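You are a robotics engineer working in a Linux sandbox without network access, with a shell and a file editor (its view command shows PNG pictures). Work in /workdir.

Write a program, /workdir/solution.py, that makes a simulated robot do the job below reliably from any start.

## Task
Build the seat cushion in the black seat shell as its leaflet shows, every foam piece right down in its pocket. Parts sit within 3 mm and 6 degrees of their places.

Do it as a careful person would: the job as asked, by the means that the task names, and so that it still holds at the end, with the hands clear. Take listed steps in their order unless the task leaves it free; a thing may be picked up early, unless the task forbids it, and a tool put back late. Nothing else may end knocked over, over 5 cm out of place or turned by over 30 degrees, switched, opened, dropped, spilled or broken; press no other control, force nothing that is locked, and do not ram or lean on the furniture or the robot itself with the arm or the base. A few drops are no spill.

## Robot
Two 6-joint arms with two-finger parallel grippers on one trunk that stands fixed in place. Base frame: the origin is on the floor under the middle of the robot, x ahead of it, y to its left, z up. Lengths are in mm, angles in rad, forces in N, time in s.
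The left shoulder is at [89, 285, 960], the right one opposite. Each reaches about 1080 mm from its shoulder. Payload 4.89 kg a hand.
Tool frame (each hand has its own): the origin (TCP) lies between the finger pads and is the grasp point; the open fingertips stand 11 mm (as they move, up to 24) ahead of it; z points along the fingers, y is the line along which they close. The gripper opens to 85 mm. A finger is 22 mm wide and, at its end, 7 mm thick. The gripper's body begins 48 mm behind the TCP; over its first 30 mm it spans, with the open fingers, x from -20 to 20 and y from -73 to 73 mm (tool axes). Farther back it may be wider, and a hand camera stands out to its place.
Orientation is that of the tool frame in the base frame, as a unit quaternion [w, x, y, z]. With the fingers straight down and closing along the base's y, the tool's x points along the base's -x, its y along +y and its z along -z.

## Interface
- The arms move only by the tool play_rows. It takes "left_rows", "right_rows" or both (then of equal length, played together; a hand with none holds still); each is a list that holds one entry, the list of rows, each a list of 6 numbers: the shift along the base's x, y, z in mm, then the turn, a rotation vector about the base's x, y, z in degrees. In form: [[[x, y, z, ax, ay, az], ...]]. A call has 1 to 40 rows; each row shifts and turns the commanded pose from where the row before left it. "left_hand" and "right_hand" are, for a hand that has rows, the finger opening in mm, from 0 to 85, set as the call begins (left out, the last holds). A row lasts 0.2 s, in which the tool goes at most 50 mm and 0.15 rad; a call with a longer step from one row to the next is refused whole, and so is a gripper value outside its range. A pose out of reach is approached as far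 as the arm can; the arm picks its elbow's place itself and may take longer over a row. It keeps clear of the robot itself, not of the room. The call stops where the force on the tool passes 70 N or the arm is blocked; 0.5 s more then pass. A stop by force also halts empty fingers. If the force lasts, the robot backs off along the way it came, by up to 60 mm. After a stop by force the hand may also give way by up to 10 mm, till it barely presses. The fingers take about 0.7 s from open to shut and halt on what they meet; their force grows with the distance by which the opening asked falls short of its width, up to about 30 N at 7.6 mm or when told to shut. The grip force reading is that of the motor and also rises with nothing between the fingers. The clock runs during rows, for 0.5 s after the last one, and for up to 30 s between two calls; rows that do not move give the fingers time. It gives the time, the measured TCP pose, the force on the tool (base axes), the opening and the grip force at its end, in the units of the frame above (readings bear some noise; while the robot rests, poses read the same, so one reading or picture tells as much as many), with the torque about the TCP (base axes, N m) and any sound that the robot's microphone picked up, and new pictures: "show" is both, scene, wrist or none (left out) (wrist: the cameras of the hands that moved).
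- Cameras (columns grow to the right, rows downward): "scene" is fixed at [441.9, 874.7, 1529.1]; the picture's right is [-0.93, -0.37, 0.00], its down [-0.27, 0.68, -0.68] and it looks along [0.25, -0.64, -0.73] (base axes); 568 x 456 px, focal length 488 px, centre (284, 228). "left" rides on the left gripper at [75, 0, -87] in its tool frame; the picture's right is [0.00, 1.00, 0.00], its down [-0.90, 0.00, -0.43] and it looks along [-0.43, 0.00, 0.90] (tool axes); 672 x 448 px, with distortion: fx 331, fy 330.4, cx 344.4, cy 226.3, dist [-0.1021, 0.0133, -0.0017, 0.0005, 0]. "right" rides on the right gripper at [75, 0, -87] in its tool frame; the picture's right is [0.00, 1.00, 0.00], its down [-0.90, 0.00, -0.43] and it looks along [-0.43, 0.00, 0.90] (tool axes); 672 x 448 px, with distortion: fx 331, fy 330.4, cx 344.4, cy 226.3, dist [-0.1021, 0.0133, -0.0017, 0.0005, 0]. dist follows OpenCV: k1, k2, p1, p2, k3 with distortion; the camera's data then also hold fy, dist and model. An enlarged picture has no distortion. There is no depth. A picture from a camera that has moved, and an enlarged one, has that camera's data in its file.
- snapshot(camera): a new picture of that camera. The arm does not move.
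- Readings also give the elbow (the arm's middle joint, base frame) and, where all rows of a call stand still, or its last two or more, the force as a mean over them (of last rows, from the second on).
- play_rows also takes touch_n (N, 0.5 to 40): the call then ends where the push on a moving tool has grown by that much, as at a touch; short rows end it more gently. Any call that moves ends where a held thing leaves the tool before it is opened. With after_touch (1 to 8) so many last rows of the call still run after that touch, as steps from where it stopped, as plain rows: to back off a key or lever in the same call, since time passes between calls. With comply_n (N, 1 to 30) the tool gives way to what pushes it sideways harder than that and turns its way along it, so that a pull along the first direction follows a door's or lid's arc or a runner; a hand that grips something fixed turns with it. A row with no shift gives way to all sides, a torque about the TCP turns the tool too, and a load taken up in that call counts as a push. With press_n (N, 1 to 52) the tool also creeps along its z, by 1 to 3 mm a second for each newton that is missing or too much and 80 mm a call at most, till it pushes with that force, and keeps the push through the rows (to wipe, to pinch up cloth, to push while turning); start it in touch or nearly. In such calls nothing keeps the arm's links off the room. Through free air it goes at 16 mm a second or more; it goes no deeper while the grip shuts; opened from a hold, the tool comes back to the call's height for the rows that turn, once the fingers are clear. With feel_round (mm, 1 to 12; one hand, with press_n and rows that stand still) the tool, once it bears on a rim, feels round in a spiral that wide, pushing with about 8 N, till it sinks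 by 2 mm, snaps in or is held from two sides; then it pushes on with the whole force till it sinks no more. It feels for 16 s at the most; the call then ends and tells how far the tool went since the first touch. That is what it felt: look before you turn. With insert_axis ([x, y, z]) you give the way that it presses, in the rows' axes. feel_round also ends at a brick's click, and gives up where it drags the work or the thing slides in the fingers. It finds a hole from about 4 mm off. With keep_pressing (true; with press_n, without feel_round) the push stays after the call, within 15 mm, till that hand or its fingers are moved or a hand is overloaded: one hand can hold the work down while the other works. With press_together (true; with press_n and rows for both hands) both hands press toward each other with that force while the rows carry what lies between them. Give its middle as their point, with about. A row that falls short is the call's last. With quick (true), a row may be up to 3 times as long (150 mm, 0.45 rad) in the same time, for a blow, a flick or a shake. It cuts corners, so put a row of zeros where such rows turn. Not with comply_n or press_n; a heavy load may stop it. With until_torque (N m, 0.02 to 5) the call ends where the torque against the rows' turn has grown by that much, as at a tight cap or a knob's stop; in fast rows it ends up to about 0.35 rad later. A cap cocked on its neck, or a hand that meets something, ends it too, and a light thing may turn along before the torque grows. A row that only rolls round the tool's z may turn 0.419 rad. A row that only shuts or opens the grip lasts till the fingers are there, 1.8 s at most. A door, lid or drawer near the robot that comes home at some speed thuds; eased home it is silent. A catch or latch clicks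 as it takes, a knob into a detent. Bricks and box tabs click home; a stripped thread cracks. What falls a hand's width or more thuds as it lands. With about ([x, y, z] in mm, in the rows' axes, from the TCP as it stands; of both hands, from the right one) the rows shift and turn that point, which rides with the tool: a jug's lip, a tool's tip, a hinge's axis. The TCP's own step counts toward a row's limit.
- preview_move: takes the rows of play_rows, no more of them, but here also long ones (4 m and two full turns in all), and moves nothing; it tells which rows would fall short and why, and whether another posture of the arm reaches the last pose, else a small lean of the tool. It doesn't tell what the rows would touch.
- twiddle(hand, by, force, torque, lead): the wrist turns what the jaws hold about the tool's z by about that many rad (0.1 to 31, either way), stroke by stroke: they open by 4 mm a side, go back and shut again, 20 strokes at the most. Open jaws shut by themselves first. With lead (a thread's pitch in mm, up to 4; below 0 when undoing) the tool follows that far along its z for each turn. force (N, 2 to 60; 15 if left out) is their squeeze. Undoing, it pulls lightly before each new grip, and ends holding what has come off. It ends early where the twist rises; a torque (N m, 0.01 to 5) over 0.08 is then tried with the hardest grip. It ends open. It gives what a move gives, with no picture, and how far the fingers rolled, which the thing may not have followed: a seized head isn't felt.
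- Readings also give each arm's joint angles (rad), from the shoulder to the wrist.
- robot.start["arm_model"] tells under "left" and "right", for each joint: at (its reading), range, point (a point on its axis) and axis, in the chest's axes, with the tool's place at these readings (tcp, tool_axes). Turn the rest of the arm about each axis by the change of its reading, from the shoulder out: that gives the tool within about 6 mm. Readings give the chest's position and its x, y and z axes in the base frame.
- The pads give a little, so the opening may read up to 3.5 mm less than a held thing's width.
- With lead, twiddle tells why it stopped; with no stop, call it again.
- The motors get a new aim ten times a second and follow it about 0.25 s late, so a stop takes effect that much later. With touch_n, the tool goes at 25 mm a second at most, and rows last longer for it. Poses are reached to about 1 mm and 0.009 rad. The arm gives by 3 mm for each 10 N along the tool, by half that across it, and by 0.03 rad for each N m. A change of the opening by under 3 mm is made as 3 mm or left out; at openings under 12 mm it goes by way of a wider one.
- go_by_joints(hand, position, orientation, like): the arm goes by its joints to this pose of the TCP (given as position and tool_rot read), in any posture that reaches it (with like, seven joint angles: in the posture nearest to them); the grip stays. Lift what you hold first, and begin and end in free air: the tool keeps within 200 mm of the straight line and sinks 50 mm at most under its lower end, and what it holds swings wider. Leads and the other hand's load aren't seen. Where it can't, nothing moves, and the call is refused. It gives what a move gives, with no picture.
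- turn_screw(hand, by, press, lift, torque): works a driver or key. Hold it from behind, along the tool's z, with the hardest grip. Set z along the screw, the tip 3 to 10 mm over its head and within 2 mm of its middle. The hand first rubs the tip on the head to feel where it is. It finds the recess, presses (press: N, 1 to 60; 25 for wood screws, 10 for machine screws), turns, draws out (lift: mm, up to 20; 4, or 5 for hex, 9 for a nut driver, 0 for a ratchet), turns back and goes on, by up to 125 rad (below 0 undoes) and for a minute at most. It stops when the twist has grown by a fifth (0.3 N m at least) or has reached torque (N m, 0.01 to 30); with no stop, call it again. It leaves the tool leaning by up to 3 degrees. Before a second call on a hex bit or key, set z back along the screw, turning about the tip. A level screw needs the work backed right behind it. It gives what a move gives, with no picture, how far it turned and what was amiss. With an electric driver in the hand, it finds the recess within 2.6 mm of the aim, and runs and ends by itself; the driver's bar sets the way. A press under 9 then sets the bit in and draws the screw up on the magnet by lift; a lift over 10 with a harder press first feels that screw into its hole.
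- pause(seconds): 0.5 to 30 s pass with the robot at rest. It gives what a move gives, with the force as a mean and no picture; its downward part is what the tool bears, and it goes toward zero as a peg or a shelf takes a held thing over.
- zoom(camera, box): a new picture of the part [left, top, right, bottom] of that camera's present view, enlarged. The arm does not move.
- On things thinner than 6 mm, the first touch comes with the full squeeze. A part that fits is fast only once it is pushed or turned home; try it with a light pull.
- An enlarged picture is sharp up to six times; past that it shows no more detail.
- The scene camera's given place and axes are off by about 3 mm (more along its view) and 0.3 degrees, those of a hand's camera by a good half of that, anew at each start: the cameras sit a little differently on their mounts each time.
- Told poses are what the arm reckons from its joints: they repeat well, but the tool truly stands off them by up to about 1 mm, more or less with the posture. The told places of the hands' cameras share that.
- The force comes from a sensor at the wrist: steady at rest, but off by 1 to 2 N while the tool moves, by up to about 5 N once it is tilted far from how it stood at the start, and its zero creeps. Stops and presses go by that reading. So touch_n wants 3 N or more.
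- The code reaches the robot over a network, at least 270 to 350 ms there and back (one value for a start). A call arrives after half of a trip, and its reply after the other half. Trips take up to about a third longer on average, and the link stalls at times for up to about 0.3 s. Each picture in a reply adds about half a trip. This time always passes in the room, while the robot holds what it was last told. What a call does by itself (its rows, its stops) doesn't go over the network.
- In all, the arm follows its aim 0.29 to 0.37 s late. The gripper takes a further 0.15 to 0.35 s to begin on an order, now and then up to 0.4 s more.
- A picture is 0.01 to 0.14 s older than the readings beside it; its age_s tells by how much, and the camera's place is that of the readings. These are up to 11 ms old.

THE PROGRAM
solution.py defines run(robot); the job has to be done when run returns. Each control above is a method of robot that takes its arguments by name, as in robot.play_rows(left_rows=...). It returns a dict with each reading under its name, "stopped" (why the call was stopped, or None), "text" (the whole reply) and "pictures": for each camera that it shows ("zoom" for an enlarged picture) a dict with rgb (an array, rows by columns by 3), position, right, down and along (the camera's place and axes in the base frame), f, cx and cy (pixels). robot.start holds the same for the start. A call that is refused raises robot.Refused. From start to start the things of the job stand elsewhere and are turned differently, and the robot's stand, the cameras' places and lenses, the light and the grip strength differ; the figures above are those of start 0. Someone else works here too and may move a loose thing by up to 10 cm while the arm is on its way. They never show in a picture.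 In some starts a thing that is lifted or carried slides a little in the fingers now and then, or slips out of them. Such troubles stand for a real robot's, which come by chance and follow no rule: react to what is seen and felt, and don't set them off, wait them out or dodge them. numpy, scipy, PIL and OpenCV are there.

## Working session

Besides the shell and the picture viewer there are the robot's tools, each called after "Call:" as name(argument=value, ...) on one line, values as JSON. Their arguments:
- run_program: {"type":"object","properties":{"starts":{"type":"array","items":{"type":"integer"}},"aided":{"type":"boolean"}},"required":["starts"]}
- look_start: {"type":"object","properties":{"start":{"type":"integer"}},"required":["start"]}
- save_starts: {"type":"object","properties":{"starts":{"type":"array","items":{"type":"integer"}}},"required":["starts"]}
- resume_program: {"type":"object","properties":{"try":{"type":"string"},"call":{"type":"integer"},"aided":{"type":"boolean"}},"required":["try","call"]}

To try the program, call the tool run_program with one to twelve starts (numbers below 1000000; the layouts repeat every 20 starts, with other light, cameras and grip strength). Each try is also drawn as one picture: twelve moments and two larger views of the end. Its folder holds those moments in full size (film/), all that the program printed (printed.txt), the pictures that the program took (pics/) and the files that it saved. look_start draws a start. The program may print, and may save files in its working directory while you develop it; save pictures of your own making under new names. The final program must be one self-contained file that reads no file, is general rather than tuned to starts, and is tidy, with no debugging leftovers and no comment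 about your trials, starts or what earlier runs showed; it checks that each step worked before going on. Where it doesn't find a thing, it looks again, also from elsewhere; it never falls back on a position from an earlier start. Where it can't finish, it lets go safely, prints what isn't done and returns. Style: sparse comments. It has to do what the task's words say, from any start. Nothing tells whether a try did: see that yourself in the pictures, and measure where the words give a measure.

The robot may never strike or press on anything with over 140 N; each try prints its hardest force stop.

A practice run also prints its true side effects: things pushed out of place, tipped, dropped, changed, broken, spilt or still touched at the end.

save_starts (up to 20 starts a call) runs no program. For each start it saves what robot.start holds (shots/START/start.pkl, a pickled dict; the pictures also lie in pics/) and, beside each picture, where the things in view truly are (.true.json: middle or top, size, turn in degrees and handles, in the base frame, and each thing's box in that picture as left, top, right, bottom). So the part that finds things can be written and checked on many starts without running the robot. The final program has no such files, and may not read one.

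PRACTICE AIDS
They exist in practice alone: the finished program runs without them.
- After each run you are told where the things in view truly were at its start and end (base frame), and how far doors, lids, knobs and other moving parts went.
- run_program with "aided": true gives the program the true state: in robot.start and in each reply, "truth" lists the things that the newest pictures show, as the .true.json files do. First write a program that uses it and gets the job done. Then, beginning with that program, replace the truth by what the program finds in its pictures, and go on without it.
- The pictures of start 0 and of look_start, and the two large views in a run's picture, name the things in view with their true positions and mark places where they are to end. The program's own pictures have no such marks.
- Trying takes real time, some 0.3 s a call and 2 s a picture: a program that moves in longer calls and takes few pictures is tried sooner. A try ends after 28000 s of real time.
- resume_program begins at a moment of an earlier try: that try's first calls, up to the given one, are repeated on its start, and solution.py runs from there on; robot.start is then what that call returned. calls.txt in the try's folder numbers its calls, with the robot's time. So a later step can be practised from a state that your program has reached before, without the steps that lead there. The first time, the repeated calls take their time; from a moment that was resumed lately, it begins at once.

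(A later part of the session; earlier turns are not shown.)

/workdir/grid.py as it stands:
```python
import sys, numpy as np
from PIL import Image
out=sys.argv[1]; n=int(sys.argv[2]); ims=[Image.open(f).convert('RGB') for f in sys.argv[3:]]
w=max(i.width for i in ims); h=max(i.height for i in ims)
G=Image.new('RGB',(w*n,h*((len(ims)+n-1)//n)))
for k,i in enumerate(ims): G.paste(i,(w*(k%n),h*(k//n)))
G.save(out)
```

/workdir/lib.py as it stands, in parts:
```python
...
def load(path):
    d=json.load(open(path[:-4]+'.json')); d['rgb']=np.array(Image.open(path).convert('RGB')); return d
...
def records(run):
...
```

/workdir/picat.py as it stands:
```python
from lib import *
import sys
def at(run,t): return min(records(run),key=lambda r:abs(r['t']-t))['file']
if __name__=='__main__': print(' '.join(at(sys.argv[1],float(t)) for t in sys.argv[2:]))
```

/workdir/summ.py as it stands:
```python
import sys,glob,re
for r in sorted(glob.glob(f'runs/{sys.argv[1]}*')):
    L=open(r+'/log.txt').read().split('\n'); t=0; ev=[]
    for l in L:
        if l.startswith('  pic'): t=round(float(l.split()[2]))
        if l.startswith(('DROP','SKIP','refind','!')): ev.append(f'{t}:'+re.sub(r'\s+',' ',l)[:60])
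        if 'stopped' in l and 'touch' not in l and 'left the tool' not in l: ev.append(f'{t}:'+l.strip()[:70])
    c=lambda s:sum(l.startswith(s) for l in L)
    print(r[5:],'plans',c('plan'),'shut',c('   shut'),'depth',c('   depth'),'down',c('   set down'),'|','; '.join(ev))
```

Call:
run_program(starts=[252,253,254,255,256,257,258,259,247,243,240,248])

```text
start 252: the program ran to its end; ended at 619 s after 232 calls; force stops 0; side effects: none; picture: runs/018_start252/film.png
truly, at the start (base frame, mm): black seat shell middle [589.0, 223.0, 748.0], turned -89.0 degrees; green foam cell middle [507.0, 461.0, 768.0], turned 113.0 degrees; blue foam cell middle [715.0, 603.0, 765.0], turned 109.0 degrees; green foam cell middle [752.0, 2.0, 768.0], turned 25.0 degrees; green foam cell middle [755.0, 406.0, 768.0], turned -149.0 degrees; green foam cell middle [683.0, -95.0, 768.0], turned -94.0 degrees; yellow foam cell middle [592.0, 418.0, 762.0], turned -92.0 degrees; blue foam cell middle [595.0, 510.0, 765.0], turned 43.0 degrees; green foam cell middle [789.0, 212.0, 768.0], turned 175.0 degrees; blue foam cell middle [505.0, 567.0, 765.0], turned -78.0 degrees; yellow foam cell middle [773.0, 92.0, 762.0], turned 9.0 degrees; yellow foam cell middle [664.0, 423.0, 762.0], turned -86.0 degrees; blue foam cell middle [816.0, 505.0, 765.0], turned 132.0 degrees; grey hip guide middle [613.0, 5.0, 781.0], turned -110.0 degrees; grey hip guide middle [521.0, -136.0, 781.0], turned 99.0 degrees; orange knee pommel middle [775.0, -112.0, 782.0], turned -162.0 degrees
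truly, at the end (base frame, mm): black seat shell middle [589.0, 223.0, 748.0], turned -89.0 degrees; green foam cell middle [552.0, 193.0, 774.0], turned 91.0 degrees; blue foam cell middle [610.0, 194.0, 771.0], turned 91.0 degrees; green foam cell middle [612.0, 136.0, 774.0], turned 1.0 degrees; green foam cell middle [553.0, 135.0, 774.0], turned -179.0 degrees; green foam cell middle [550.0, 310.0, 774.0], turned -89.0 degrees; yellow foam cell middle [667.0, 253.0, 768.0], turned -89.0 degrees; blue foam cell middle [670.0, 137.0, 771.0], turned 1.0 degrees; green foam cell middle [608.0, 310.0, 774.0], turned -179.0 degrees; blue foam cell middle [666.0, 311.0, 771.0], turned -89.0 degrees; yellow foam cell middle [609.0, 252.0, 768.0], turned 1.0 degrees; yellow foam cell middle [669.0, 195.0, 768.0], turned -89.0 degrees; blue foam cell middle [551.0, 251.0, 771.0], turned 91.0 degrees; grey hip guide middle [636.0, 354.0, 787.0], turned -89.0 degrees; grey hip guide middle [641.0, 93.0, 787.0], turned 91.0 degrees; orange knee pommel middle [502.0, 221.0, 788.0], turned 91.0 degrees

start 253: the program ran to its end; ended at 628 s after 231 calls; force stops 0; side effects: none; picture: runs/018_start253/film.png
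truly, at the start (base frame, mm): black seat shell middle [535.0, 208.0, 748.0], turned 167.0 degrees; green foam cell middle [410.0, 449.0, 768.0], turned -128.0 degrees; blue foam cell middle [694.0, 556.0, 765.0], turned -143.0 degrees; green foam cell middle [408.0, -160.0, 768.0], turned -77.0 degrees; green foam cell middle [511.0, 553.0, 768.0], turned -131.0 degrees; green foam cell middle [526.0, -9.0, 768.0], turned -73.0 degrees; yellow foam cell middle [506.0, 452.0, 762.0], turned -96.0 degrees; blue foam cell middle [640.0, 417.0, 765.0], turned -20.0 degrees; green foam cell middle [802.0, -66.0, 768.0], turned -108.0 degrees; blue foam cell middle [398.0, 555.0, 765.0], turned 131.0 degrees; yellow foam cell middle [502.0, -154.0, 762.0], turned 132.0 degrees; yellow foam cell middle [606.0, 497.0, 762.0], turned -88.0 degrees; blue foam cell middle [599.0, 596.0, 765.0], turned -21.0 degrees; grey hip guide middle [425.0, -72.0, 781.0], turned -88.0 degrees; grey hip guide middle [609.0, -162.0, 781.0], turned -91.0 degrees; orange knee pommel middle [676.0, -91.0, 782.0], turned -80.0 degrees
truly, at the end (base frame, mm): black seat shell middle [535.0, 208.0, 748.0], turned 167.0 degrees; green foam cell middle [446.0, 206.0, 774.0], turned -102.0 degrees; blue foam cell middle [502.0, 193.0, 771.0], turned 168.0 degrees; green foam cell middle [629.0, 224.0, 774.0], turned -103.0 degrees; green foam cell middle [515.0, 250.0, 774.0], turned -103.0 degrees; green foam cell middle [616.0, 168.0, 774.0], turned -103.0 degrees; yellow foam cell middle [490.0, 136.0, 768.0], turned -103.0 degrees; blue foam cell middle [602.0, 111.0, 771.0], turned -13.0 degrees; green foam cell middle [459.0, 263.0, 774.0], turned 167.0 degrees; blue foam cell middle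 [572.0, 237.0, 771.0], turned 77.0 degrees; yellow foam cell middle [559.0, 180.0, 768.0], turned 167.0 degrees; yellow foam cell middle [546.0, 124.0, 768.0], turned -103.0 degrees; blue foam cell middle [433.0, 150.0, 771.0], turned -13.0 degrees; grey hip guide middle [652.0, 130.0, 787.0], turned -13.0 degrees; grey hip guide middle [397.0, 188.0, 787.0], turned -13.0 degrees; orange knee pommel middle [555.0, 293.0, 788.0], turned 167.0 degrees

start 254: the program ran to its end; ended at 653 s after 230 calls; force stops 0; side effects: none; picture: runs/018_start254/film.png
truly, at the start (base frame, mm): black seat shell middle [629.0, 210.0, 748.0], turned -90.0 degrees; green foam cell middle [560.0, 471.0, 768.0], turned 94.0 degrees; blue foam cell middle [802.0, 344.0, 765.0], turned -20.0 degrees; green foam cell middle [505.0, 16.0, 768.0], turned 91.0 degrees; green foam cell middle [844.0, 591.0, 768.0], turned 87.0 degrees; green foam cell middle [490.0, -162.0, 768.0], turned -171.0 degrees; yellow foam cell middle [698.0, 416.0, 762.0], turned -36.0 degrees; blue foam cell middle [633.0, 599.0, 765.0], turned -75.0 degrees; green foam cell middle [732.0, -138.0, 768.0], turned 68.0 degrees; blue foam cell middle [500.0, 589.0, 765.0], turned -162.0 degrees; yellow foam cell middle [703.0, 0.0, 762.0], turned 54.0 degrees; yellow foam cell middle [796.0, 483.0, 762.0], turned 109.0 degrees; blue foam cell middle [714.0, 561.0, 765.0], turned -163.0 degrees; grey hip guide middle [824.0, 3.0, 781.0], turned -27.0 degrees; grey hip guide middle [615.0, -83.0, 781.0], turned -70.0 degrees; orange knee pommel middle [814.0, -126.0, 782.0], turned 40.0 degrees
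truly, at the end (base frame, mm): black seat shell middle [629.0, 210.0, 748.0], turned -90.0 degrees; green foam cell middle [650.0, 123.0, 774.0], turned 90.0 degrees; blue foam cell middle [708.0, 297.0, 771.0], turned 0.0 degrees; green foam cell middle [650.0, 297.0, 774.0], turned 90.0 degrees; green foam cell middle [592.0, 181.0, 774.0], turned 90.0 degrees; green foam cell middle [592.0, 297.0, 774.0], turned -180.0 degrees; yellow foam cell middle [708.0, 181.0, 768.0], turned 0.0 degrees; blue foam cell middle [650.0, 181.0, 771.0], turned -90.0 degrees; green foam cell middle [592.0, 123.0, 774.0], turned 90.0 degrees; blue foam cell middle [592.0, 239.0, 771.0], turned -180.0 degrees; yellow foam cell middle [650.0, 239.0, 768.0], turned 90.0 degrees; yellow foam cell middle [708.0, 238.0, 768.0], turned 90.0 degrees; blue foam cell middle [708.0, 123.0, 771.0], turned -180.0 degrees; grey hip guide middle [679.0, 78.0, 787.0], turned -90.0 degrees; grey hip guide middle [679.0, 341.0, 787.0], turned -90.0 degrees; orange knee pommel middle [541.0, 210.0, 788.0], turned 90.0 degrees

start 255: the program ran to its end; ended at 627 s after 231 calls; force stops 0; side effects: none; picture: runs/018_start255/film.png
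truly, at the start (base frame, mm): black seat shell middle [629.0, 160.0, 748.0], turned -90.0 degrees; green foam cell middle [608.0, 422.0, 768.0], turned 110.0 degrees; blue foam cell middle [567.0, 543.0, 765.0], turned 115.0 degrees; green foam cell middle [463.0, -199.0, 768.0], turned 10.0 degrees; green foam cell middle [508.0, 378.0, 768.0], turned -22.0 degrees; green foam cell middle [591.0, -102.0, 768.0], turned -96.0 degrees; yellow foam cell middle [710.0, 524.0, 762.0], turned 150.0 degrees; blue foam cell middle [815.0, 288.0, 765.0], turned 172.0 degrees; green foam cell middle [685.0, -62.0, 768.0], turned -169.0 degrees; blue foam cell middle [488.0, 531.0, 765.0], turned -96.0 degrees; yellow foam cell middle [811.0, 2.0, 762.0], turned 17.0 degrees; yellow foam cell middle [472.0, 174.0, 762.0], turned -173.0 degrees; blue foam cell middle [730.0, 417.0, 765.0], turned -65.0 degrees; grey hip guide middle [804.0, -146.0, 781.0], turned -26.0 degrees; grey hip guide middle [623.0, -209.0, 781.0], turned 90.0 degrees; orange knee pommel middle [810.0, 109.0, 782.0], turned -90.0 degrees
truly, at the end (base frame, mm): black seat shell middle [629.0, 160.0, 748.0], turned -90.0 degrees; green foam cell middle [592.0, 247.0, 774.0], turned 90.0 degrees; blue foam cell middle [650.0, 131.0, 771.0], turned 90.0 degrees; green foam cell middle [592.0, 73.0, 774.0], turned 0.0 degrees; green foam cell middle [592.0, 131.0, 774.0], turned 0.0 degrees; green foam cell middle [650.0, 73.0, 774.0], turned -90.0 degrees; yellow foam cell middle [650.0, 189.0, 768.0], turned 180.0 degrees; blue foam cell middle [708.0, 247.0, 771.0], turned -180.0 degrees; green foam cell middle [650.0, 247.0, 774.0], turned -179.0 degrees; blue foam cell middle [592.0, 189.0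, 771.0], turned -90.0 degrees; yellow foam cell middle [708.0, 131.0, 768.0], turned 0.0 degrees; yellow foam cell middle [708.0, 189.0, 768.0], turned -180.0 degrees; blue foam cell middle [708.0, 73.0, 771.0], turned -90.0 degrees; grey hip guide middle [679.0, 28.0, 787.0], turned -90.0 degrees; grey hip guide middle [679.0, 292.0, 787.0], turned 90.0 degrees; orange knee pommel middle [541.0, 160.0, 788.0], turned -90.0 degrees

start 256: the program ran to its end; ended at 654 s after 232 calls; force stops 0; side effects: none; picture: runs/018_start256/film.png
truly, at the start (base frame, mm): black seat shell middle [438.0, 136.0, 748.0], turned -97.0 degrees; green foam cell middle [446.0, 372.0, 768.0], turned -85.0 degrees; blue foam cell middle [688.0, 472.0, 765.0], turned -162.0 degrees; green foam cell middle [395.0, -129.0, 768.0], turned -37.0 degrees; green foam cell middle [524.0, 387.0, 768.0], turned -169.0 degrees; green foam cell middle [366.0, -226.0, 768.0], turned 106.0 degrees; yellow foam cell middle [644.0, 173.0, 762.0], turned 117.0 degrees; blue foam cell middle [358.0, 491.0, 765.0], turned 132.0 degrees; green foam cell middle [622.0, 69.0, 768.0], turned 105.0 degrees; blue foam cell middle [461.0, 494.0, 765.0], turned -170.0 degrees; yellow foam cell middle [483.0, -230.0, 762.0], turned -136.0 degrees; yellow foam cell middle [649.0, 335.0, 762.0], turned 166.0 degrees; blue foam cell middle [566.0, 495.0, 765.0], turned 174.0 degrees; grey hip guide middle [548.0, -121.0, 781.0], turned 33.0 degrees; grey hip guide middle [631.0, -47.0, 781.0], turned -8.0 degrees; orange knee pommel middle [643.0, -269.0, 782.0], turned 0.0 degrees
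truly, at the end (base frame, mm): black seat shell middle [438.0, 136.0, 748.0], turned -97.0 degrees; green foam cell middle [449.0, 47.0, 774.0], turned -97.0 degrees; blue foam cell middle [507.0, 40.0, 771.0], turned 174.0 degrees; green foam cell middle [470.0, 220.0, 774.0], turned -7.0 degrees; green foam cell middle [398.0, 112.0, 774.0], turned 174.0 degrees; green foam cell middle [412.0, 227.0, 774.0], turned 83.0 degrees; yellow foam cell middle [520.0, 155.0, 768.0], turned 83.0 degrees; blue foam cell middle [405.0, 169.0, 771.0], turned 83.0 degrees; green foam cell middle [392.0, 54.0, 774.0], turned 173.0 degrees; blue foam cell middle [527.0, 213.0, 771.0], turned 173.0 degrees; yellow foam cell middle [462.0, 162.0, 768.0], turned 173.0 degrees; yellow foam cell middle [514.0, 98.0, 768.0], turned 173.0 degrees; blue foam cell middle [456.0, 104.0, 771.0], turned 173.0 degrees; grey hip guide middle [504.0, 261.0, 787.0], turned 83.0 degrees; grey hip guide middle [473.0, 0.0, 787.0], turned -97.0 degrees; orange knee pommel middle [352.0, 147.0, 788.0], turned 84.0 degrees

start 257: the program ran to its end; ended at 626 s after 231 calls; force stops 0; side effects: none; picture: runs/018_start257/film.png
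truly, at the start (base frame, mm): black seat shell middle [629.0, 260.0, 748.0], turned -90.0 degrees; green foam cell middle [465.0, 405.0, 768.0], turned -170.0 degrees; blue foam cell middle [653.0, 519.0, 765.0], turned 91.0 degrees; green foam cell middle [695.0, 48.0, 768.0], turned -71.0 degrees; green foam cell middle [530.0, 625.0, 768.0], turned 18.0 degrees; green foam cell middle [813.0, 287.0, 768.0], turned -160.0 degrees; yellow foam cell middle [786.0, 461.0, 762.0], turned -158.0 degrees; blue foam cell middle [689.0, 635.0, 765.0], turned -24.0 degrees; green foam cell middle [685.0, -42.0, 768.0], turned 94.0 degrees; blue foam cell middle [550.0, 527.0, 765.0], turned -162.0 degrees; yellow foam cell middle [606.0, 59.0, 762.0], turned -115.0 degrees; yellow foam cell middle [823.0, 376.0, 762.0], turned -15.0 degrees; blue foam cell middle [815.0, 589.0, 765.0], turned 22.0 degrees; grey hip guide middle [601.0, -83.0, 781.0], turned -32.0 degrees; grey hip guide middle [805.0, -129.0, 781.0], turned 96.0 degrees; orange knee pommel middle [494.0, -30.0, 782.0], turned -49.0 degrees
truly, at the end (base frame, mm): black seat shell middle [629.0, 260.0, 748.0], turned -90.0 degrees; green foam cell middle [592.0, 231.0, 774.0], turned 180.0 degrees; blue foam cell middle [708.0, 347.0, 771.0], turned 90.0 degrees; green foam cell middle [650.0, 347.0, 774.0], turned -90.0 degrees; green foam cell middle [592.0, 173.0, 774.0], turned 0.0 degrees; green foam cell middle [650.0, 172.0, 774.0], turned 180.0 degrees; yellow foam cell middle [708.0, 231.0, 768.0], turned 180.0 degrees; blue foam cell middle [592.0, 289.0, 771.0], turned 0.0 degrees; green foam cell middle [592.0, 347.0, 774.0], turned 90.0 degrees; blue foam cell middle [708.0, 173.0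, 771.0], turned -180.0 degrees; yellow foam cell middle [650.0, 289.0, 768.0], turned -90.0 degrees; yellow foam cell middle [708.0, 289.0, 768.0], turned -1.0 degrees; blue foam cell middle [650.0, 231.0, 771.0], turned 0.0 degrees; grey hip guide middle [679.0, 391.0, 787.0], turned -90.0 degrees; grey hip guide middle [679.0, 129.0, 787.0], turned 90.0 degrees; orange knee pommel middle [541.0, 260.0, 788.0], turned 91.0 degrees

start 258: the program ran to its end; ended at 630 s after 229 calls; force stops 0; side effects: none; picture: runs/018_start258/film.png
truly, at the start (base frame, mm): black seat shell middle [579.0, 260.0, 748.0], turned -90.0 degrees; green foam cell middle [770.0, 586.0, 768.0], turned 167.0 degrees; blue foam cell middle [652.0, 654.0, 765.0], turned -176.0 degrees; green foam cell middle [751.0, 150.0, 768.0], turned -132.0 degrees; green foam cell middle [648.0, 572.0, 768.0], turned 117.0 degrees; green foam cell middle [625.0, -103.0, 768.0], turned -104.0 degrees; yellow foam cell middle [748.0, 348.0, 762.0], turned 16.0 degrees; blue foam cell middle [452.0, 488.0, 765.0], turned 25.0 degrees; green foam cell middle [751.0, 240.0, 768.0], turned -28.0 degrees; blue foam cell middle [526.0, 627.0, 765.0], turned 128.0 degrees; yellow foam cell middle [498.0, -77.0, 762.0], turned -93.0 degrees; yellow foam cell middle [685.0, 462.0, 762.0], turned -69.0 degrees; blue foam cell middle [543.0, 489.0, 765.0], turned -99.0 degrees; grey hip guide middle [509.0, 27.0, 781.0], turned 98.0 degrees; grey hip guide middle [628.0, 28.0, 781.0], turned 138.0 degrees; orange knee pommel middle [729.0, -82.0, 782.0], turned 142.0 degrees
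truly, at the end (base frame, mm): black seat shell middle [579.0, 260.0, 748.0], turned -90.0 degrees; green foam cell middle [542.0, 173.0, 774.0], turned 180.0 degrees; blue foam cell middle [600.0, 231.0, 771.0], turned 180.0 degrees; green foam cell middle [600.0, 173.0, 774.0], turned -90.0 degrees; green foam cell middle [542.0, 231.0, 774.0], turned 90.0 degrees; green foam cell middle [542.0, 347.0, 774.0], turned -90.0 degrees; yellow foam cell middle [658.0, 289.0, 768.0], turned 0.0 degrees; blue foam cell middle [658.0, 347.0, 771.0], turned 0.0 degrees; green foam cell middle [600.0, 347.0, 774.0], turned 0.0 degrees; blue foam cell middle [542.0, 289.0, 771.0], turned 90.0 degrees; yellow foam cell middle [600.0, 289.0, 768.0], turned -90.0 degrees; yellow foam cell middle [658.0, 231.0, 768.0], turned -91.0 degrees; blue foam cell middle [658.0, 173.0, 771.0], turned -90.0 degrees; grey hip guide middle [629.0, 391.0, 787.0], turned 90.0 degrees; grey hip guide middle [629.0, 128.0, 787.0], turned 90.0 degrees; orange knee pommel middle [492.0, 260.0, 788.0], turned 90.0 degrees

start 259: the program ran to its end; ended at 642 s after 233 calls; force stops 0; side effects: none; picture: runs/018_start259/film.png
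truly, at the start (base frame, mm): black seat shell middle [536.0, 236.0, 748.0], turned -1.0 degrees; green foam cell middle [406.0, 459.0, 768.0], turned -92.0 degrees; blue foam cell middle [445.0, 641.0, 765.0], turned 110.0 degrees; green foam cell middle [587.0, 70.0, 768.0], turned -110.0 degrees; green foam cell middle [506.0, 399.0, 768.0], turned 173.0 degrees; green foam cell middle [556.0, -9.0, 768.0], turned -82.0 degrees; yellow foam cell middle [460.0, 550.0, 762.0], turned -41.0 degrees; blue foam cell middle [579.0, 559.0, 765.0], turned -92.0 degrees; green foam cell middle [713.0, -103.0, 768.0], turned 95.0 degrees; blue foam cell middle [658.0, 460.0, 765.0], turned 171.0 degrees; yellow foam cell middle [619.0, -99.0, 762.0], turned 108.0 degrees; yellow foam cell middle [618.0, 639.0, 762.0], turned 21.0 degrees; blue foam cell middle [735.0, 571.0, 765.0], turned 73.0 degrees; grey hip guide middle [377.0, -72.0, 781.0], turned -13.0 degrees; grey hip guide middle [725.0, -19.0, 781.0], turned -67.0 degrees; orange knee pommel middle [448.0, -75.0, 782.0], turned 77.0 degrees
truly, at the end (base frame, mm): black seat shell middle [537.0, 236.0, 748.0], turned -1.0 degrees; green foam cell middle [565.0, 199.0, 774.0], turned -91.0 degrees; blue foam cell middle [566.0, 257.0, 771.0], turned 89.0 degrees; green foam cell middle [624.0, 255.0, 774.0], turned -91.0 degrees; green foam cell middle [450.0, 260.0, 774.0], turned 179.0 degrees; green foam cell middle [449.0, 201.0, 774.0], turned -92.0 degrees; yellow foam cell middle [510.0, 316.0, 768.0], turned -1.0 degrees; blue foam cell middle [452.0, 317.0, 771.0], turned -91.0 degrees; green foam cell middle [623.0, 197.0, 774.0], turned 179.0 degrees; blue foam cell middle [626.0, 313.0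, 771.0], turned 179.0 degrees; yellow foam cell middle [509.0, 258.0, 768.0], turned 89.0 degrees; yellow foam cell middle [568.0, 315.0, 768.0], turned -1.0 degrees; blue foam cell middle [507.0, 200.0, 771.0], turned 89.0 degrees; grey hip guide middle [669.0, 283.0, 787.0], turned -1.0 degrees; grey hip guide middle [407.0, 290.0, 787.0], turned -1.0 degrees; orange knee pommel middle [535.0, 149.0, 788.0], turned -1.0 degrees

start 247: the program ran to its end; ended at 697 s after 257 calls; force stops 0; side effects: none; picture: runs/018_start247/film.png
truly, at the start (base frame, mm): black seat shell middle [711.0, 183.0, 748.0], turned -173.0 degrees; green foam cell middle [602.0, 419.0, 768.0], turned -140.0 degrees; blue foam cell middle [749.0, 545.0, 765.0], turned -86.0 degrees; green foam cell middle [616.0, -18.0, 768.0], turned -103.0 degrees; green foam cell middle [845.0, 369.0, 768.0], turned -170.0 degrees; green foam cell middle [523.0, -16.0, 768.0], turned 131.0 degrees; yellow foam cell middle [719.0, 465.0, 762.0], turned 141.0 degrees; blue foam cell middle [527.0, 557.0, 765.0], turned 38.0 degrees; green foam cell middle [712.0, -36.0, 768.0], turned -61.0 degrees; blue foam cell middle [627.0, 522.0, 765.0], turned 18.0 degrees; yellow foam cell middle [749.0, -164.0, 762.0], turned -25.0 degrees; yellow foam cell middle [884.0, 553.0, 762.0], turned 125.0 degrees; blue foam cell middle [884.0, 469.0, 765.0], turned -106.0 degrees; grey hip guide middle [563.0, -90.0, 781.0], turned -90.0 degrees; grey hip guide middle [571.0, -160.0, 781.0], turned 74.0 degrees; orange knee pommel middle [838.0, -59.0, 782.0], turned -112.0 degrees
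truly, at the end (base frame, mm): black seat shell middle [624.0, 224.0, 748.0], turned -173.0 degrees; green foam cell middle [541.0, 192.0, 774.0], turned -173.0 degrees; blue foam cell middle [548.0, 135.0, 771.0], turned -83.0 degrees; green foam cell middle [534.0, 250.0, 774.0], turned -173.0 degrees; green foam cell middle [591.0, 257.0, 774.0], turned -173.0 degrees; green foam cell middle [713.0, 214.0, 774.0], turned 98.0 degrees; yellow foam cell middle [663.0, 149.0, 768.0], turned -173.0 degrees; blue foam cell middle [721.0, 156.0, 771.0], turned 7.0 degrees; green foam cell middle [706.0, 271.0, 774.0], turned -83.0 degrees; blue foam cell middle [598.0, 200.0, 771.0], turned 7.0 degrees; yellow foam cell middle [656.0, 207.0, 768.0], turned 7.0 degrees; yellow foam cell middle [606.0, 142.0, 768.0], turned 98.0 degrees; blue foam cell middle [648.0, 265.0, 771.0], turned -83.0 degrees; grey hip guide middle [760.0, 191.0, 787.0], turned -172.0 degrees; grey hip guide middle [500.0, 157.0, 787.0], turned 7.0 degrees; orange knee pommel middle [614.0, 310.0, 788.0], turned -173.0 degrees
truly, parts that move: white spares box right side turns from 90 (shut) to 0 (open) degrees: 0 at the start, 0 to 0 on the way, 0 at the end

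start 243: the program ran to its end; ended at 724 s after 267 calls; force stops 0; side effects: none; picture: runs/018_start243/film.png
truly, at the start (base frame, mm): black seat shell middle [729.0, 160.0, 748.0], turned -90.0 degrees; green foam cell middle [598.0, 444.0, 768.0], turned 14.0 degrees; blue foam cell middle [917.0, 285.0, 765.0], turned -33.0 degrees; green foam cell middle [933.0, 136.0, 768.0], turned -160.0 degrees; green foam cell middle [886.0, 393.0, 768.0], turned -8.0 degrees; green foam cell middle [584.0, -33.0, 768.0], turned -178.0 degrees; yellow foam cell middle [777.0, 410.0, 762.0], turned 129.0 degrees; blue foam cell middle [685.0, 400.0, 765.0], turned 143.0 degrees; green foam cell middle [1004.0, -111.0, 768.0], turned 2.0 degrees; blue foam cell middle [934.0, 508.0, 765.0], turned -118.0 degrees; yellow foam cell middle [681.0, -60.0, 762.0], turned 81.0 degrees; yellow foam cell middle [679.0, 503.0, 762.0], turned -106.0 degrees; blue foam cell middle [850.0, 545.0, 765.0], turned 79.0 degrees; grey hip guide middle [636.0, -206.0, 781.0], turned -75.0 degrees; grey hip guide middle [821.0, -59.0, 781.0], turned 58.0 degrees; orange knee pommel middle [804.0, -207.0, 782.0], turned 111.0 degrees
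truly, at the end (base frame, mm): black seat shell middle [729.0, 160.0, 748.0], turned -90.0 degrees; green foam cell middle [692.0, 247.0, 774.0], turned 0.0 degrees; blue foam cell middle [808.0, 73.0, 771.0], turned 0.0 degrees; green foam cell middle [692.0, 131.0, 774.0], turned 180.0 degrees; green foam cell middle [750.0, 73.0, 774.0], turned 0.0 degrees; green foam cell middle [750.0, 247.0, 774.0], turned -180.0 degrees; yellow foam cell middle [808.0, 189.0, 768.0], turned 90.0 degrees; blue foam cell middle [808.0, 247.0, 771.0], turned -180.0 degrees; green foam cell middle [692.0, 73.0, 774.0], turned 0.0 degrees; blue foam cell middle [692.0, 189.0, 771.0], turned -90.0 degrees; yellow foam cell middle [750.0, 189.0, 768.0], turned 90.0 degrees; yellow foam cell middle [808.0, 131.0, 768.0], turned -90.0 degrees; blue foam cell middle [750.0, 131.0, 771.0], turned 90.0 degrees; grey hip guide middle [779.0, 291.0, 787.0], turned -90.0 degrees; grey hip guide middle [779.0, 28.0, 787.0], turned 90.0 degrees; orange knee pommel middle [641.0, 160.0, 788.0], turned -90.0 degrees

start 240: the program ran to its end; ended at 734 s after 269 calls; force stops 0; side effects: none; picture: runs/018_start240/film.png
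truly, at the start (base frame, mm): black seat shell middle [720.0, 219.0, 748.0], turned -90.0 degrees; green foam cell middle [579.0, 442.0, 768.0], turned 43.0 degrees; blue foam cell middle [698.0, 553.0, 765.0], turned 170.0 degrees; green foam cell middle [904.0, 1.0, 768.0], turned -21.0 degrees; green foam cell middle [904.0, 358.0, 768.0], turned -102.0 degrees; green foam cell middle [716.0, -84.0, 768.0], turned 178.0 degrees; yellow foam cell middle [693.0, 443.0, 762.0], turned 85.0 degrees; blue foam cell middle [903.0, 246.0, 765.0], turned 42.0 degrees; green foam cell middle [931.0, 87.0, 768.0], turned -134.0 degrees; blue foam cell middle [591.0, 550.0, 765.0], turned -41.0 degrees; yellow foam cell middle [892.0, -100.0, 762.0], turned 150.0 degrees; yellow foam cell middle [875.0, 574.0, 762.0], turned 1.0 degrees; blue foam cell middle [848.0, 490.0, 765.0], turned -135.0 degrees; grey hip guide middle [646.0, -144.0, 781.0], turned -164.0 degrees; grey hip guide middle [807.0, -11.0, 781.0], turned -176.0 degrees; orange knee pommel middle [701.0, 6.0, 782.0], turned 41.0 degrees
truly, at the end (base frame, mm): black seat shell middle [720.0, 219.0, 748.0], turned -90.0 degrees; green foam cell middle [682.0, 306.0, 774.0], turned 0.0 degrees; blue foam cell middle [740.0, 190.0, 771.0], turned -180.0 degrees; green foam cell middle [683.0, 190.0, 774.0], turned 0.0 degrees; green foam cell middle [741.0, 306.0, 774.0], turned -90.0 degrees; green foam cell middle [741.0, 132.0, 774.0], turned -179.0 degrees; yellow foam cell middle [799.0, 248.0, 768.0], turned 91.0 degrees; blue foam cell middle [799.0, 132.0, 771.0], turned 0.0 degrees; green foam cell middle [683.0, 132.0, 774.0], turned -90.0 degrees; blue foam cell middle [798.0, 307.0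, 771.0], turned 0.0 degrees; yellow foam cell middle [741.0, 248.0, 768.0], turned -180.0 degrees; yellow foam cell middle [799.0, 190.0, 768.0], turned 0.0 degrees; blue foam cell middle [682.0, 248.0, 771.0], turned -180.0 degrees; grey hip guide middle [770.0, 87.0, 787.0], turned -89.0 degrees; grey hip guide middle [770.0, 351.0, 787.0], turned -90.0 degrees; orange knee pommel middle [632.0, 218.0, 788.0], turned -90.0 degrees

start 248: the program ran to its end; ended at 635 s after 234 calls; force stops 0; side effects: none; picture: runs/018_start248/film.png
truly, at the start (base frame, mm): black seat shell middle [726.0, 156.0, 748.0], turned -97.0 degrees; green foam cell middle [551.0, 53.0, 768.0], turned -79.0 degrees; blue foam cell middle [533.0, 272.0, 765.0], turned -139.0 degrees; green foam cell middle [536.0, -49.0, 768.0], turned -148.0 degrees; green foam cell middle [863.0, 528.0, 768.0], turned 14.0 degrees; green foam cell middle [828.0, -192.0, 768.0], turned 86.0 degrees; yellow foam cell middle [835.0, 402.0, 762.0], turned 62.0 degrees; blue foam cell middle [622.0, 453.0, 765.0], turned 107.0 degrees; green foam cell middle [659.0, -192.0, 768.0], turned 91.0 degrees; blue foam cell middle [556.0, 541.0, 765.0], turned -35.0 degrees; yellow foam cell middle [522.0, 175.0, 762.0], turned 149.0 degrees; yellow foam cell middle [742.0, 387.0, 762.0], turned -96.0 degrees; blue foam cell middle [769.0, 542.0, 765.0], turned 142.0 degrees; grey hip guide middle [744.0, -124.0, 781.0], turned -157.0 degrees; grey hip guide middle [562.0, -162.0, 781.0], turned 63.0 degrees; orange knee pommel middle [905.0, -157.0, 782.0], turned 172.0 degrees
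truly, at the end (base frame, mm): black seat shell middle [726.0, 156.0, 748.0], turned -97.0 degrees; green foam cell middle [757.0, 240.0, 774.0], turned -97.0 degrees; blue foam cell middle [744.0, 125.0, 771.0], turned 173.0 degrees; green foam cell middle [736.0, 67.0, 774.0], turned 173.0 degrees; green foam cell middle [685.0, 131.0, 774.0], turned -7.0 degrees; green foam cell middle [679.0, 74.0, 774.0], turned 83.0 degrees; yellow foam cell middle [801.0, 119.0, 768.0], turned 83.0 degrees; blue foam cell middle [794.0, 60.0, 771.0], turned 83.0 degrees; green foam cell middle [700.0, 247.0, 774.0], turned 83.0 degrees; blue foam cell middle [815.0, 233.0, 771.0], turned -7.0 degrees; yellow foam cell middle [750.0, 183.0, 768.0], turned 173.0 degrees; yellow foam cell middle [808.0, 175.0, 768.0], turned -97.0 degrees; blue foam cell middle [692.0, 190.0, 771.0], turned 173.0 degrees; grey hip guide middle [760.0, 20.0, 787.0], turned -97.0 degrees; grey hip guide middle [792.0, 281.0, 787.0], turned 83.0 degrees; orange knee pommel middle [639.0, 167.0, 788.0], turned -97.0 degrees
```

```bash
cd /workdir && python summ.py 018 | cut -c1-330; cat runs/018*/printed.txt; python - <<'E'
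import pickle,glob
for r in sorted(glob.glob('runs/018*')):
    R=pickle.load(open(r+'/rec.pkl','rb'))
    e=lambda h:[round(q['err'],1) for q in R if q['hand']==h]
    L,Rr=e('left'),e('right'); print(r[-3:],'left',L[3:5],L[-1],'right',Rr[:3],Rr[-1])
E
```

```text
018_start240 plans 18 shut 18 depth 15 down 3 | 731:!doubtful 0
018_start243 plans 18 shut 18 depth 15 down 2 | 582:DROPPED hip guide [681.7 -48.5 922.6 9.76 -0.11]; 582:!examine grey [681.7 -48.5 922.6]; 722:!doubtful 0
018_start247 plans 16 shut 16 depth 15 down 1 | 692:!doubtful 1
018_start248 plans 15 shut 15 depth 15 down 0 | 632:!doubtful 0
018_start252 plans 15 shut 15 depth 15 down 0 | 590:refind [589.64 221.7 740.89 0. 0. -88.97] [589.3 222.08 740.; 616:!doubtful 0
018_start253 plans 16 shut 15 depth 15 down 0 | 625:!doubtful 0
018_start254 plans 15 shut 15 depth 15 down 0 | 650:!doubtful 0
018_start255 plans 15 shut 15 depth 15 down 0 | 624:!doubtful 0
018_start256 plans 15 shut 15 depth 15 down 0 | 651:!doubtful 0
018_start257 plans 15 shut 15 depth 15 down 0 | 623:!doubtful 0
018_start258 plans 15 shut 15 depth 15 down 0 | 627:!doubtful 0
018_start259 plans 15 shut 15 depth 16 down 0 | 639:!doubtful 0
240 left [np.float64(1.0), np.float64(1.0)] 1.0 right [0.0, np.float64(2.3), np.float64(2.3)] 2.0
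243 left [np.float64(-2.5), np.float64(-2.5)] -2.4 right [0.0, np.float64(-2.4), np.float64(-2.4)] -2.6
247 left [np.float64(-2.2), np.float64(-2.2)] -2.4 right [0.0, np.float64(0.2), np.float64(0.2)] -0.1
248 left [np.float64(0.3), np.float64(0.3)] 0.2 right [0.0, np.float64(3.6), np.float64(3.6)] 3.3
252 left [np.float64(1.0), np.float64(1.0)] 0.8 right [0.0, np.float64(1.4), np.float64(1.4)] 1.4
253 left [np.float64(2.4), np.float64(2.4)] 2.5 right [0.0, np.float64(0.2), np.float64(0.2)] 0.0
254 left [np.float64(2.4), np.float64(2.4)] 2.2 right [0.0, np.float64(-1.3), np.float64(-1.3)] -1.5
255 left [np.float64(0.9), np.float64(0.9)] 0.6 right [0.0, np.float64(2.4), np.float64(2.4)] 2.8
256 left [np.float64(1.4), np.float64(1.4)] 1.5 right [0.0, np.float64(-0.7), np.float64(-0.7)] -0.7
257 left [np.float64(1.9), np.float64(1.9)] 1.7 right [0.0, np.float64(1.3), np.float64(1.3)] 1.4
258 left [np.float64(-0.8), np.float64(-0.8)] -1.0 right [0.0] 0.0
259 left [np.float64(-1.2), np.float64(-1.2)] -0.9 right [0.0] 0.0
```

View /workdir/runs/018_start247/film.png

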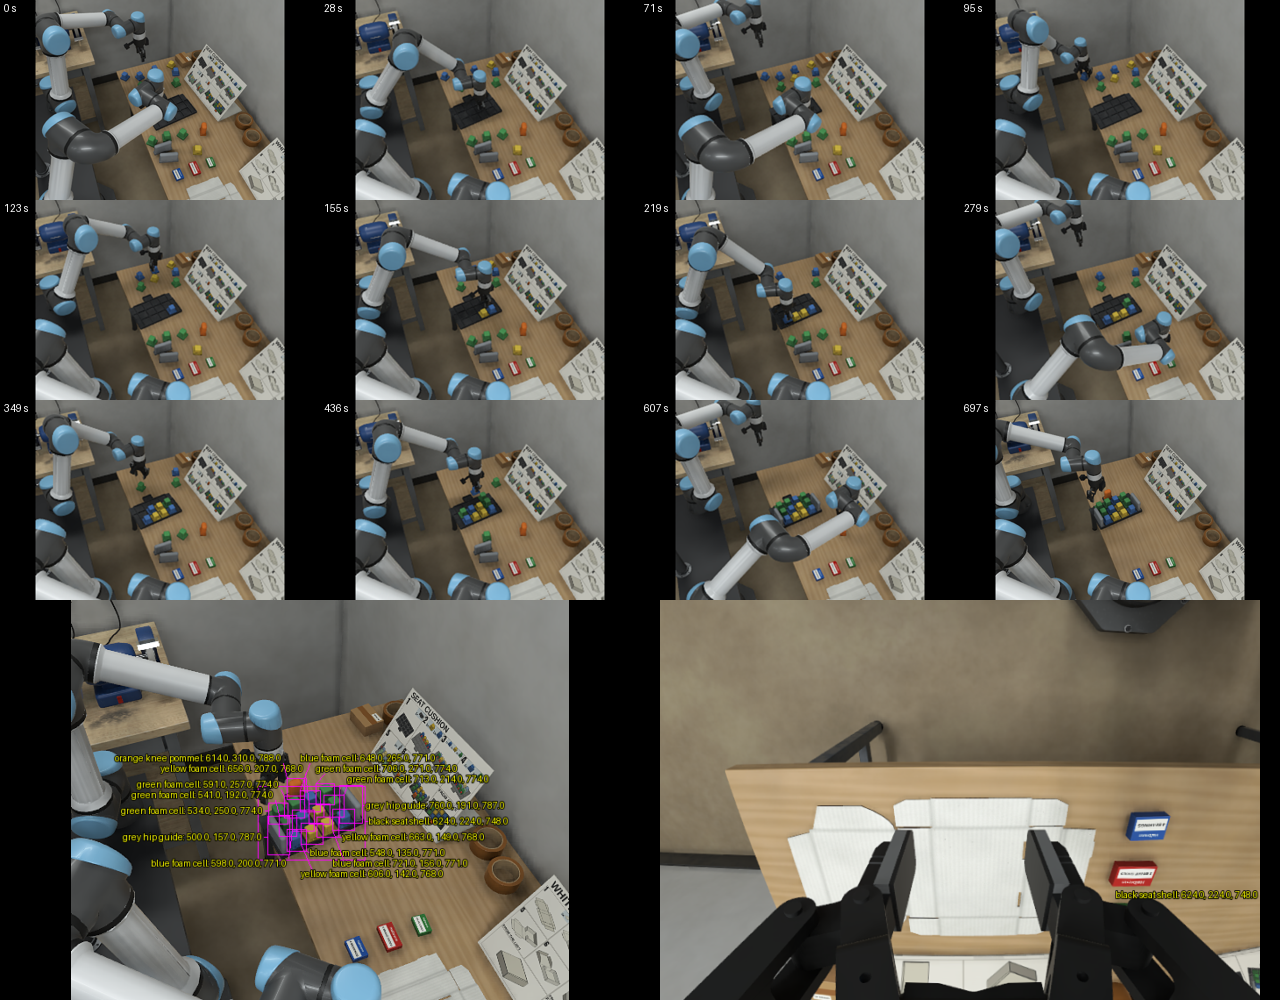

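```bash
cd /workdir && grep -n " 38[0-9]\.[0-9] s" runs/017_start223/calls.txt; python grid.py view/a.png 2 $(python picat.py runs/017_start223 376 385); python - <<'E'
from lib import *
R=records('runs/017_start223'); r=min(R,key=lambda r:abs(r['t']-385)); print(r['t'],r['hand'],r['err'],r['loose'] and [(c,T[:3,3].round()) for c,T in r['loose']])
E
head -8 runs/017_start223/log.txt | cut -c1-200; cat tresc.py | head -30
```

```text
136:136 382.0 s play_rows
137:137 385.2 s play_rows
385.2 right 0.0 [('green', array([582., -32., 739.])), ('yellow', array([678., -58., 739.])), ('blue', array([848., 547., 739.])), ('yellow', array([677., 506., 739.])), ('yellow', array([775., 412., 739.])), ('blue', array([932., 510., 739.])), ('green', array([930., 138., 739.])), ('green', array([1000., -110.,  739.])), ('orange', array([ 801., -207.,  739.]))]
shell [726. 160. 740.  -0.  -0. -90.] 1.32 [996.   170.   740.    -0.8   30.49   2.93]
  pic left 6.7 sight_empty_shell [706. 160. 970.   0.   0.]
close [726.57 162.79 740.86   0.1    0.12 -89.95] 0.98 423
   stopped: stopped in row 12 (left hand): touch [747.1  191.8  779.9    0.11   0.23] 0.0 [-0.2  0.3  1.2]
level 740.86 750.39 [-0.2  0.3  1.2]
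  pic left 19.2 sight_empty_shell [706.57 162.79 970.86   0.     0.  ]
close [710.95 171.53 797.58  -0.05  -0.   -90.49] 0.18 75
close [755.25 206.76 740.75   0.14   0.11 -90.32] 0.99 394
from lib import *
import pickle,time,sys
from multiprocessing import Pool
def job(i):
    s=pickle.load(open(f'shots/{i}/start.pkl','rb')); TT=true_things(i); S0=[T for b,T in TT if b is SHELL][0]
    class R: start=s
    V=[View(s['pictures']['scene'])]+[Hand(R,h).view() for h in HANDS]; L=find_leaflet(V,S0); rng=np.random.default_rng(i+int(sys.argv[1])); lines=[]
    for case in range(4):
        B=Bench(S0,L,S0[:3,3]); B.loose=[Part(b,T,300) for b,T in TT if b is not SHELL]; B.hull=ConvexHull(np.vstack([B.hull.points]+[p.T[:2,3] for p in B.loose]))
        B.bare[:]=np.min([b.distance(apply(inverse(S0),B.grid+[0,0,3])) for b in SHELL.boxes],0)>0
        n=(rng.integers(12),rng.integers(12),12+rng.integers(2),14)[case]; seq=sum(STEPS,[])
        for j,(kind,place) in enumerate(seq[:n+1]):
            c=[p for p in B.loose if p.kind is kind]; p=c[rng.integers(len(c))]; B.lift(p)
            if j<n: B.seated.append((kind,place))
        rs=rests(kind); up,mv,_=rs[1] if case==1 and i%2 else rs[4+rng.integers(2)] if kind is GUIDE else rs[2+rng.integers(4)]
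        for _ in range(200):
            T=np.eye(4); T[:3,:3]=(Rotation.from_euler('z',rng.uniform(0,6.3))*Rotation.align_vectors([UP],[up])[0]).as_matrix()
            spot=p.T[:3,3]+rng.uniform(0,1)*(apply(S0,place[:3,3])-p.T[:3,3])+[*rng.normal(0,15,2),0]
            T[:3,3]=[*(spot-apply(T,kind.middle))[:2],740-lowest(kind.boxes,T)]
            if clearance(apply(T,skin(kind.boxes)),B.obstacles())>0: break
        part=Part(kind,T,300,True); B.loose.append(part); out=f'{i} {kind.colour} m{mv} at {spot[:2].round()} top {T[:2,2].round(1)}:'; t=time.time(); hand='left'
        for k in range(6):
            w=plan_rescue(B,part,hand)
            if w is None: out+=' NONE'; break
            hand,h,o=w; c,aim,new=best_spot(B,hand,h.load,part.T[:3,3],but=part); B.lift(part); B.loose.append(new); part=new
            out+=f' {hand[0]}({h.aim[3]:.0f},{h.aim[4]:.0f},w{h.load.width}+{o-h.load.width})>({aim[3]:.0f},{aim[4]:.0f})m{h.moves}'
            if not new.stray: break
        lines.append(out+f' {time.time()-t:.0f}s')
    return lines
if __name__=='__main__':
```

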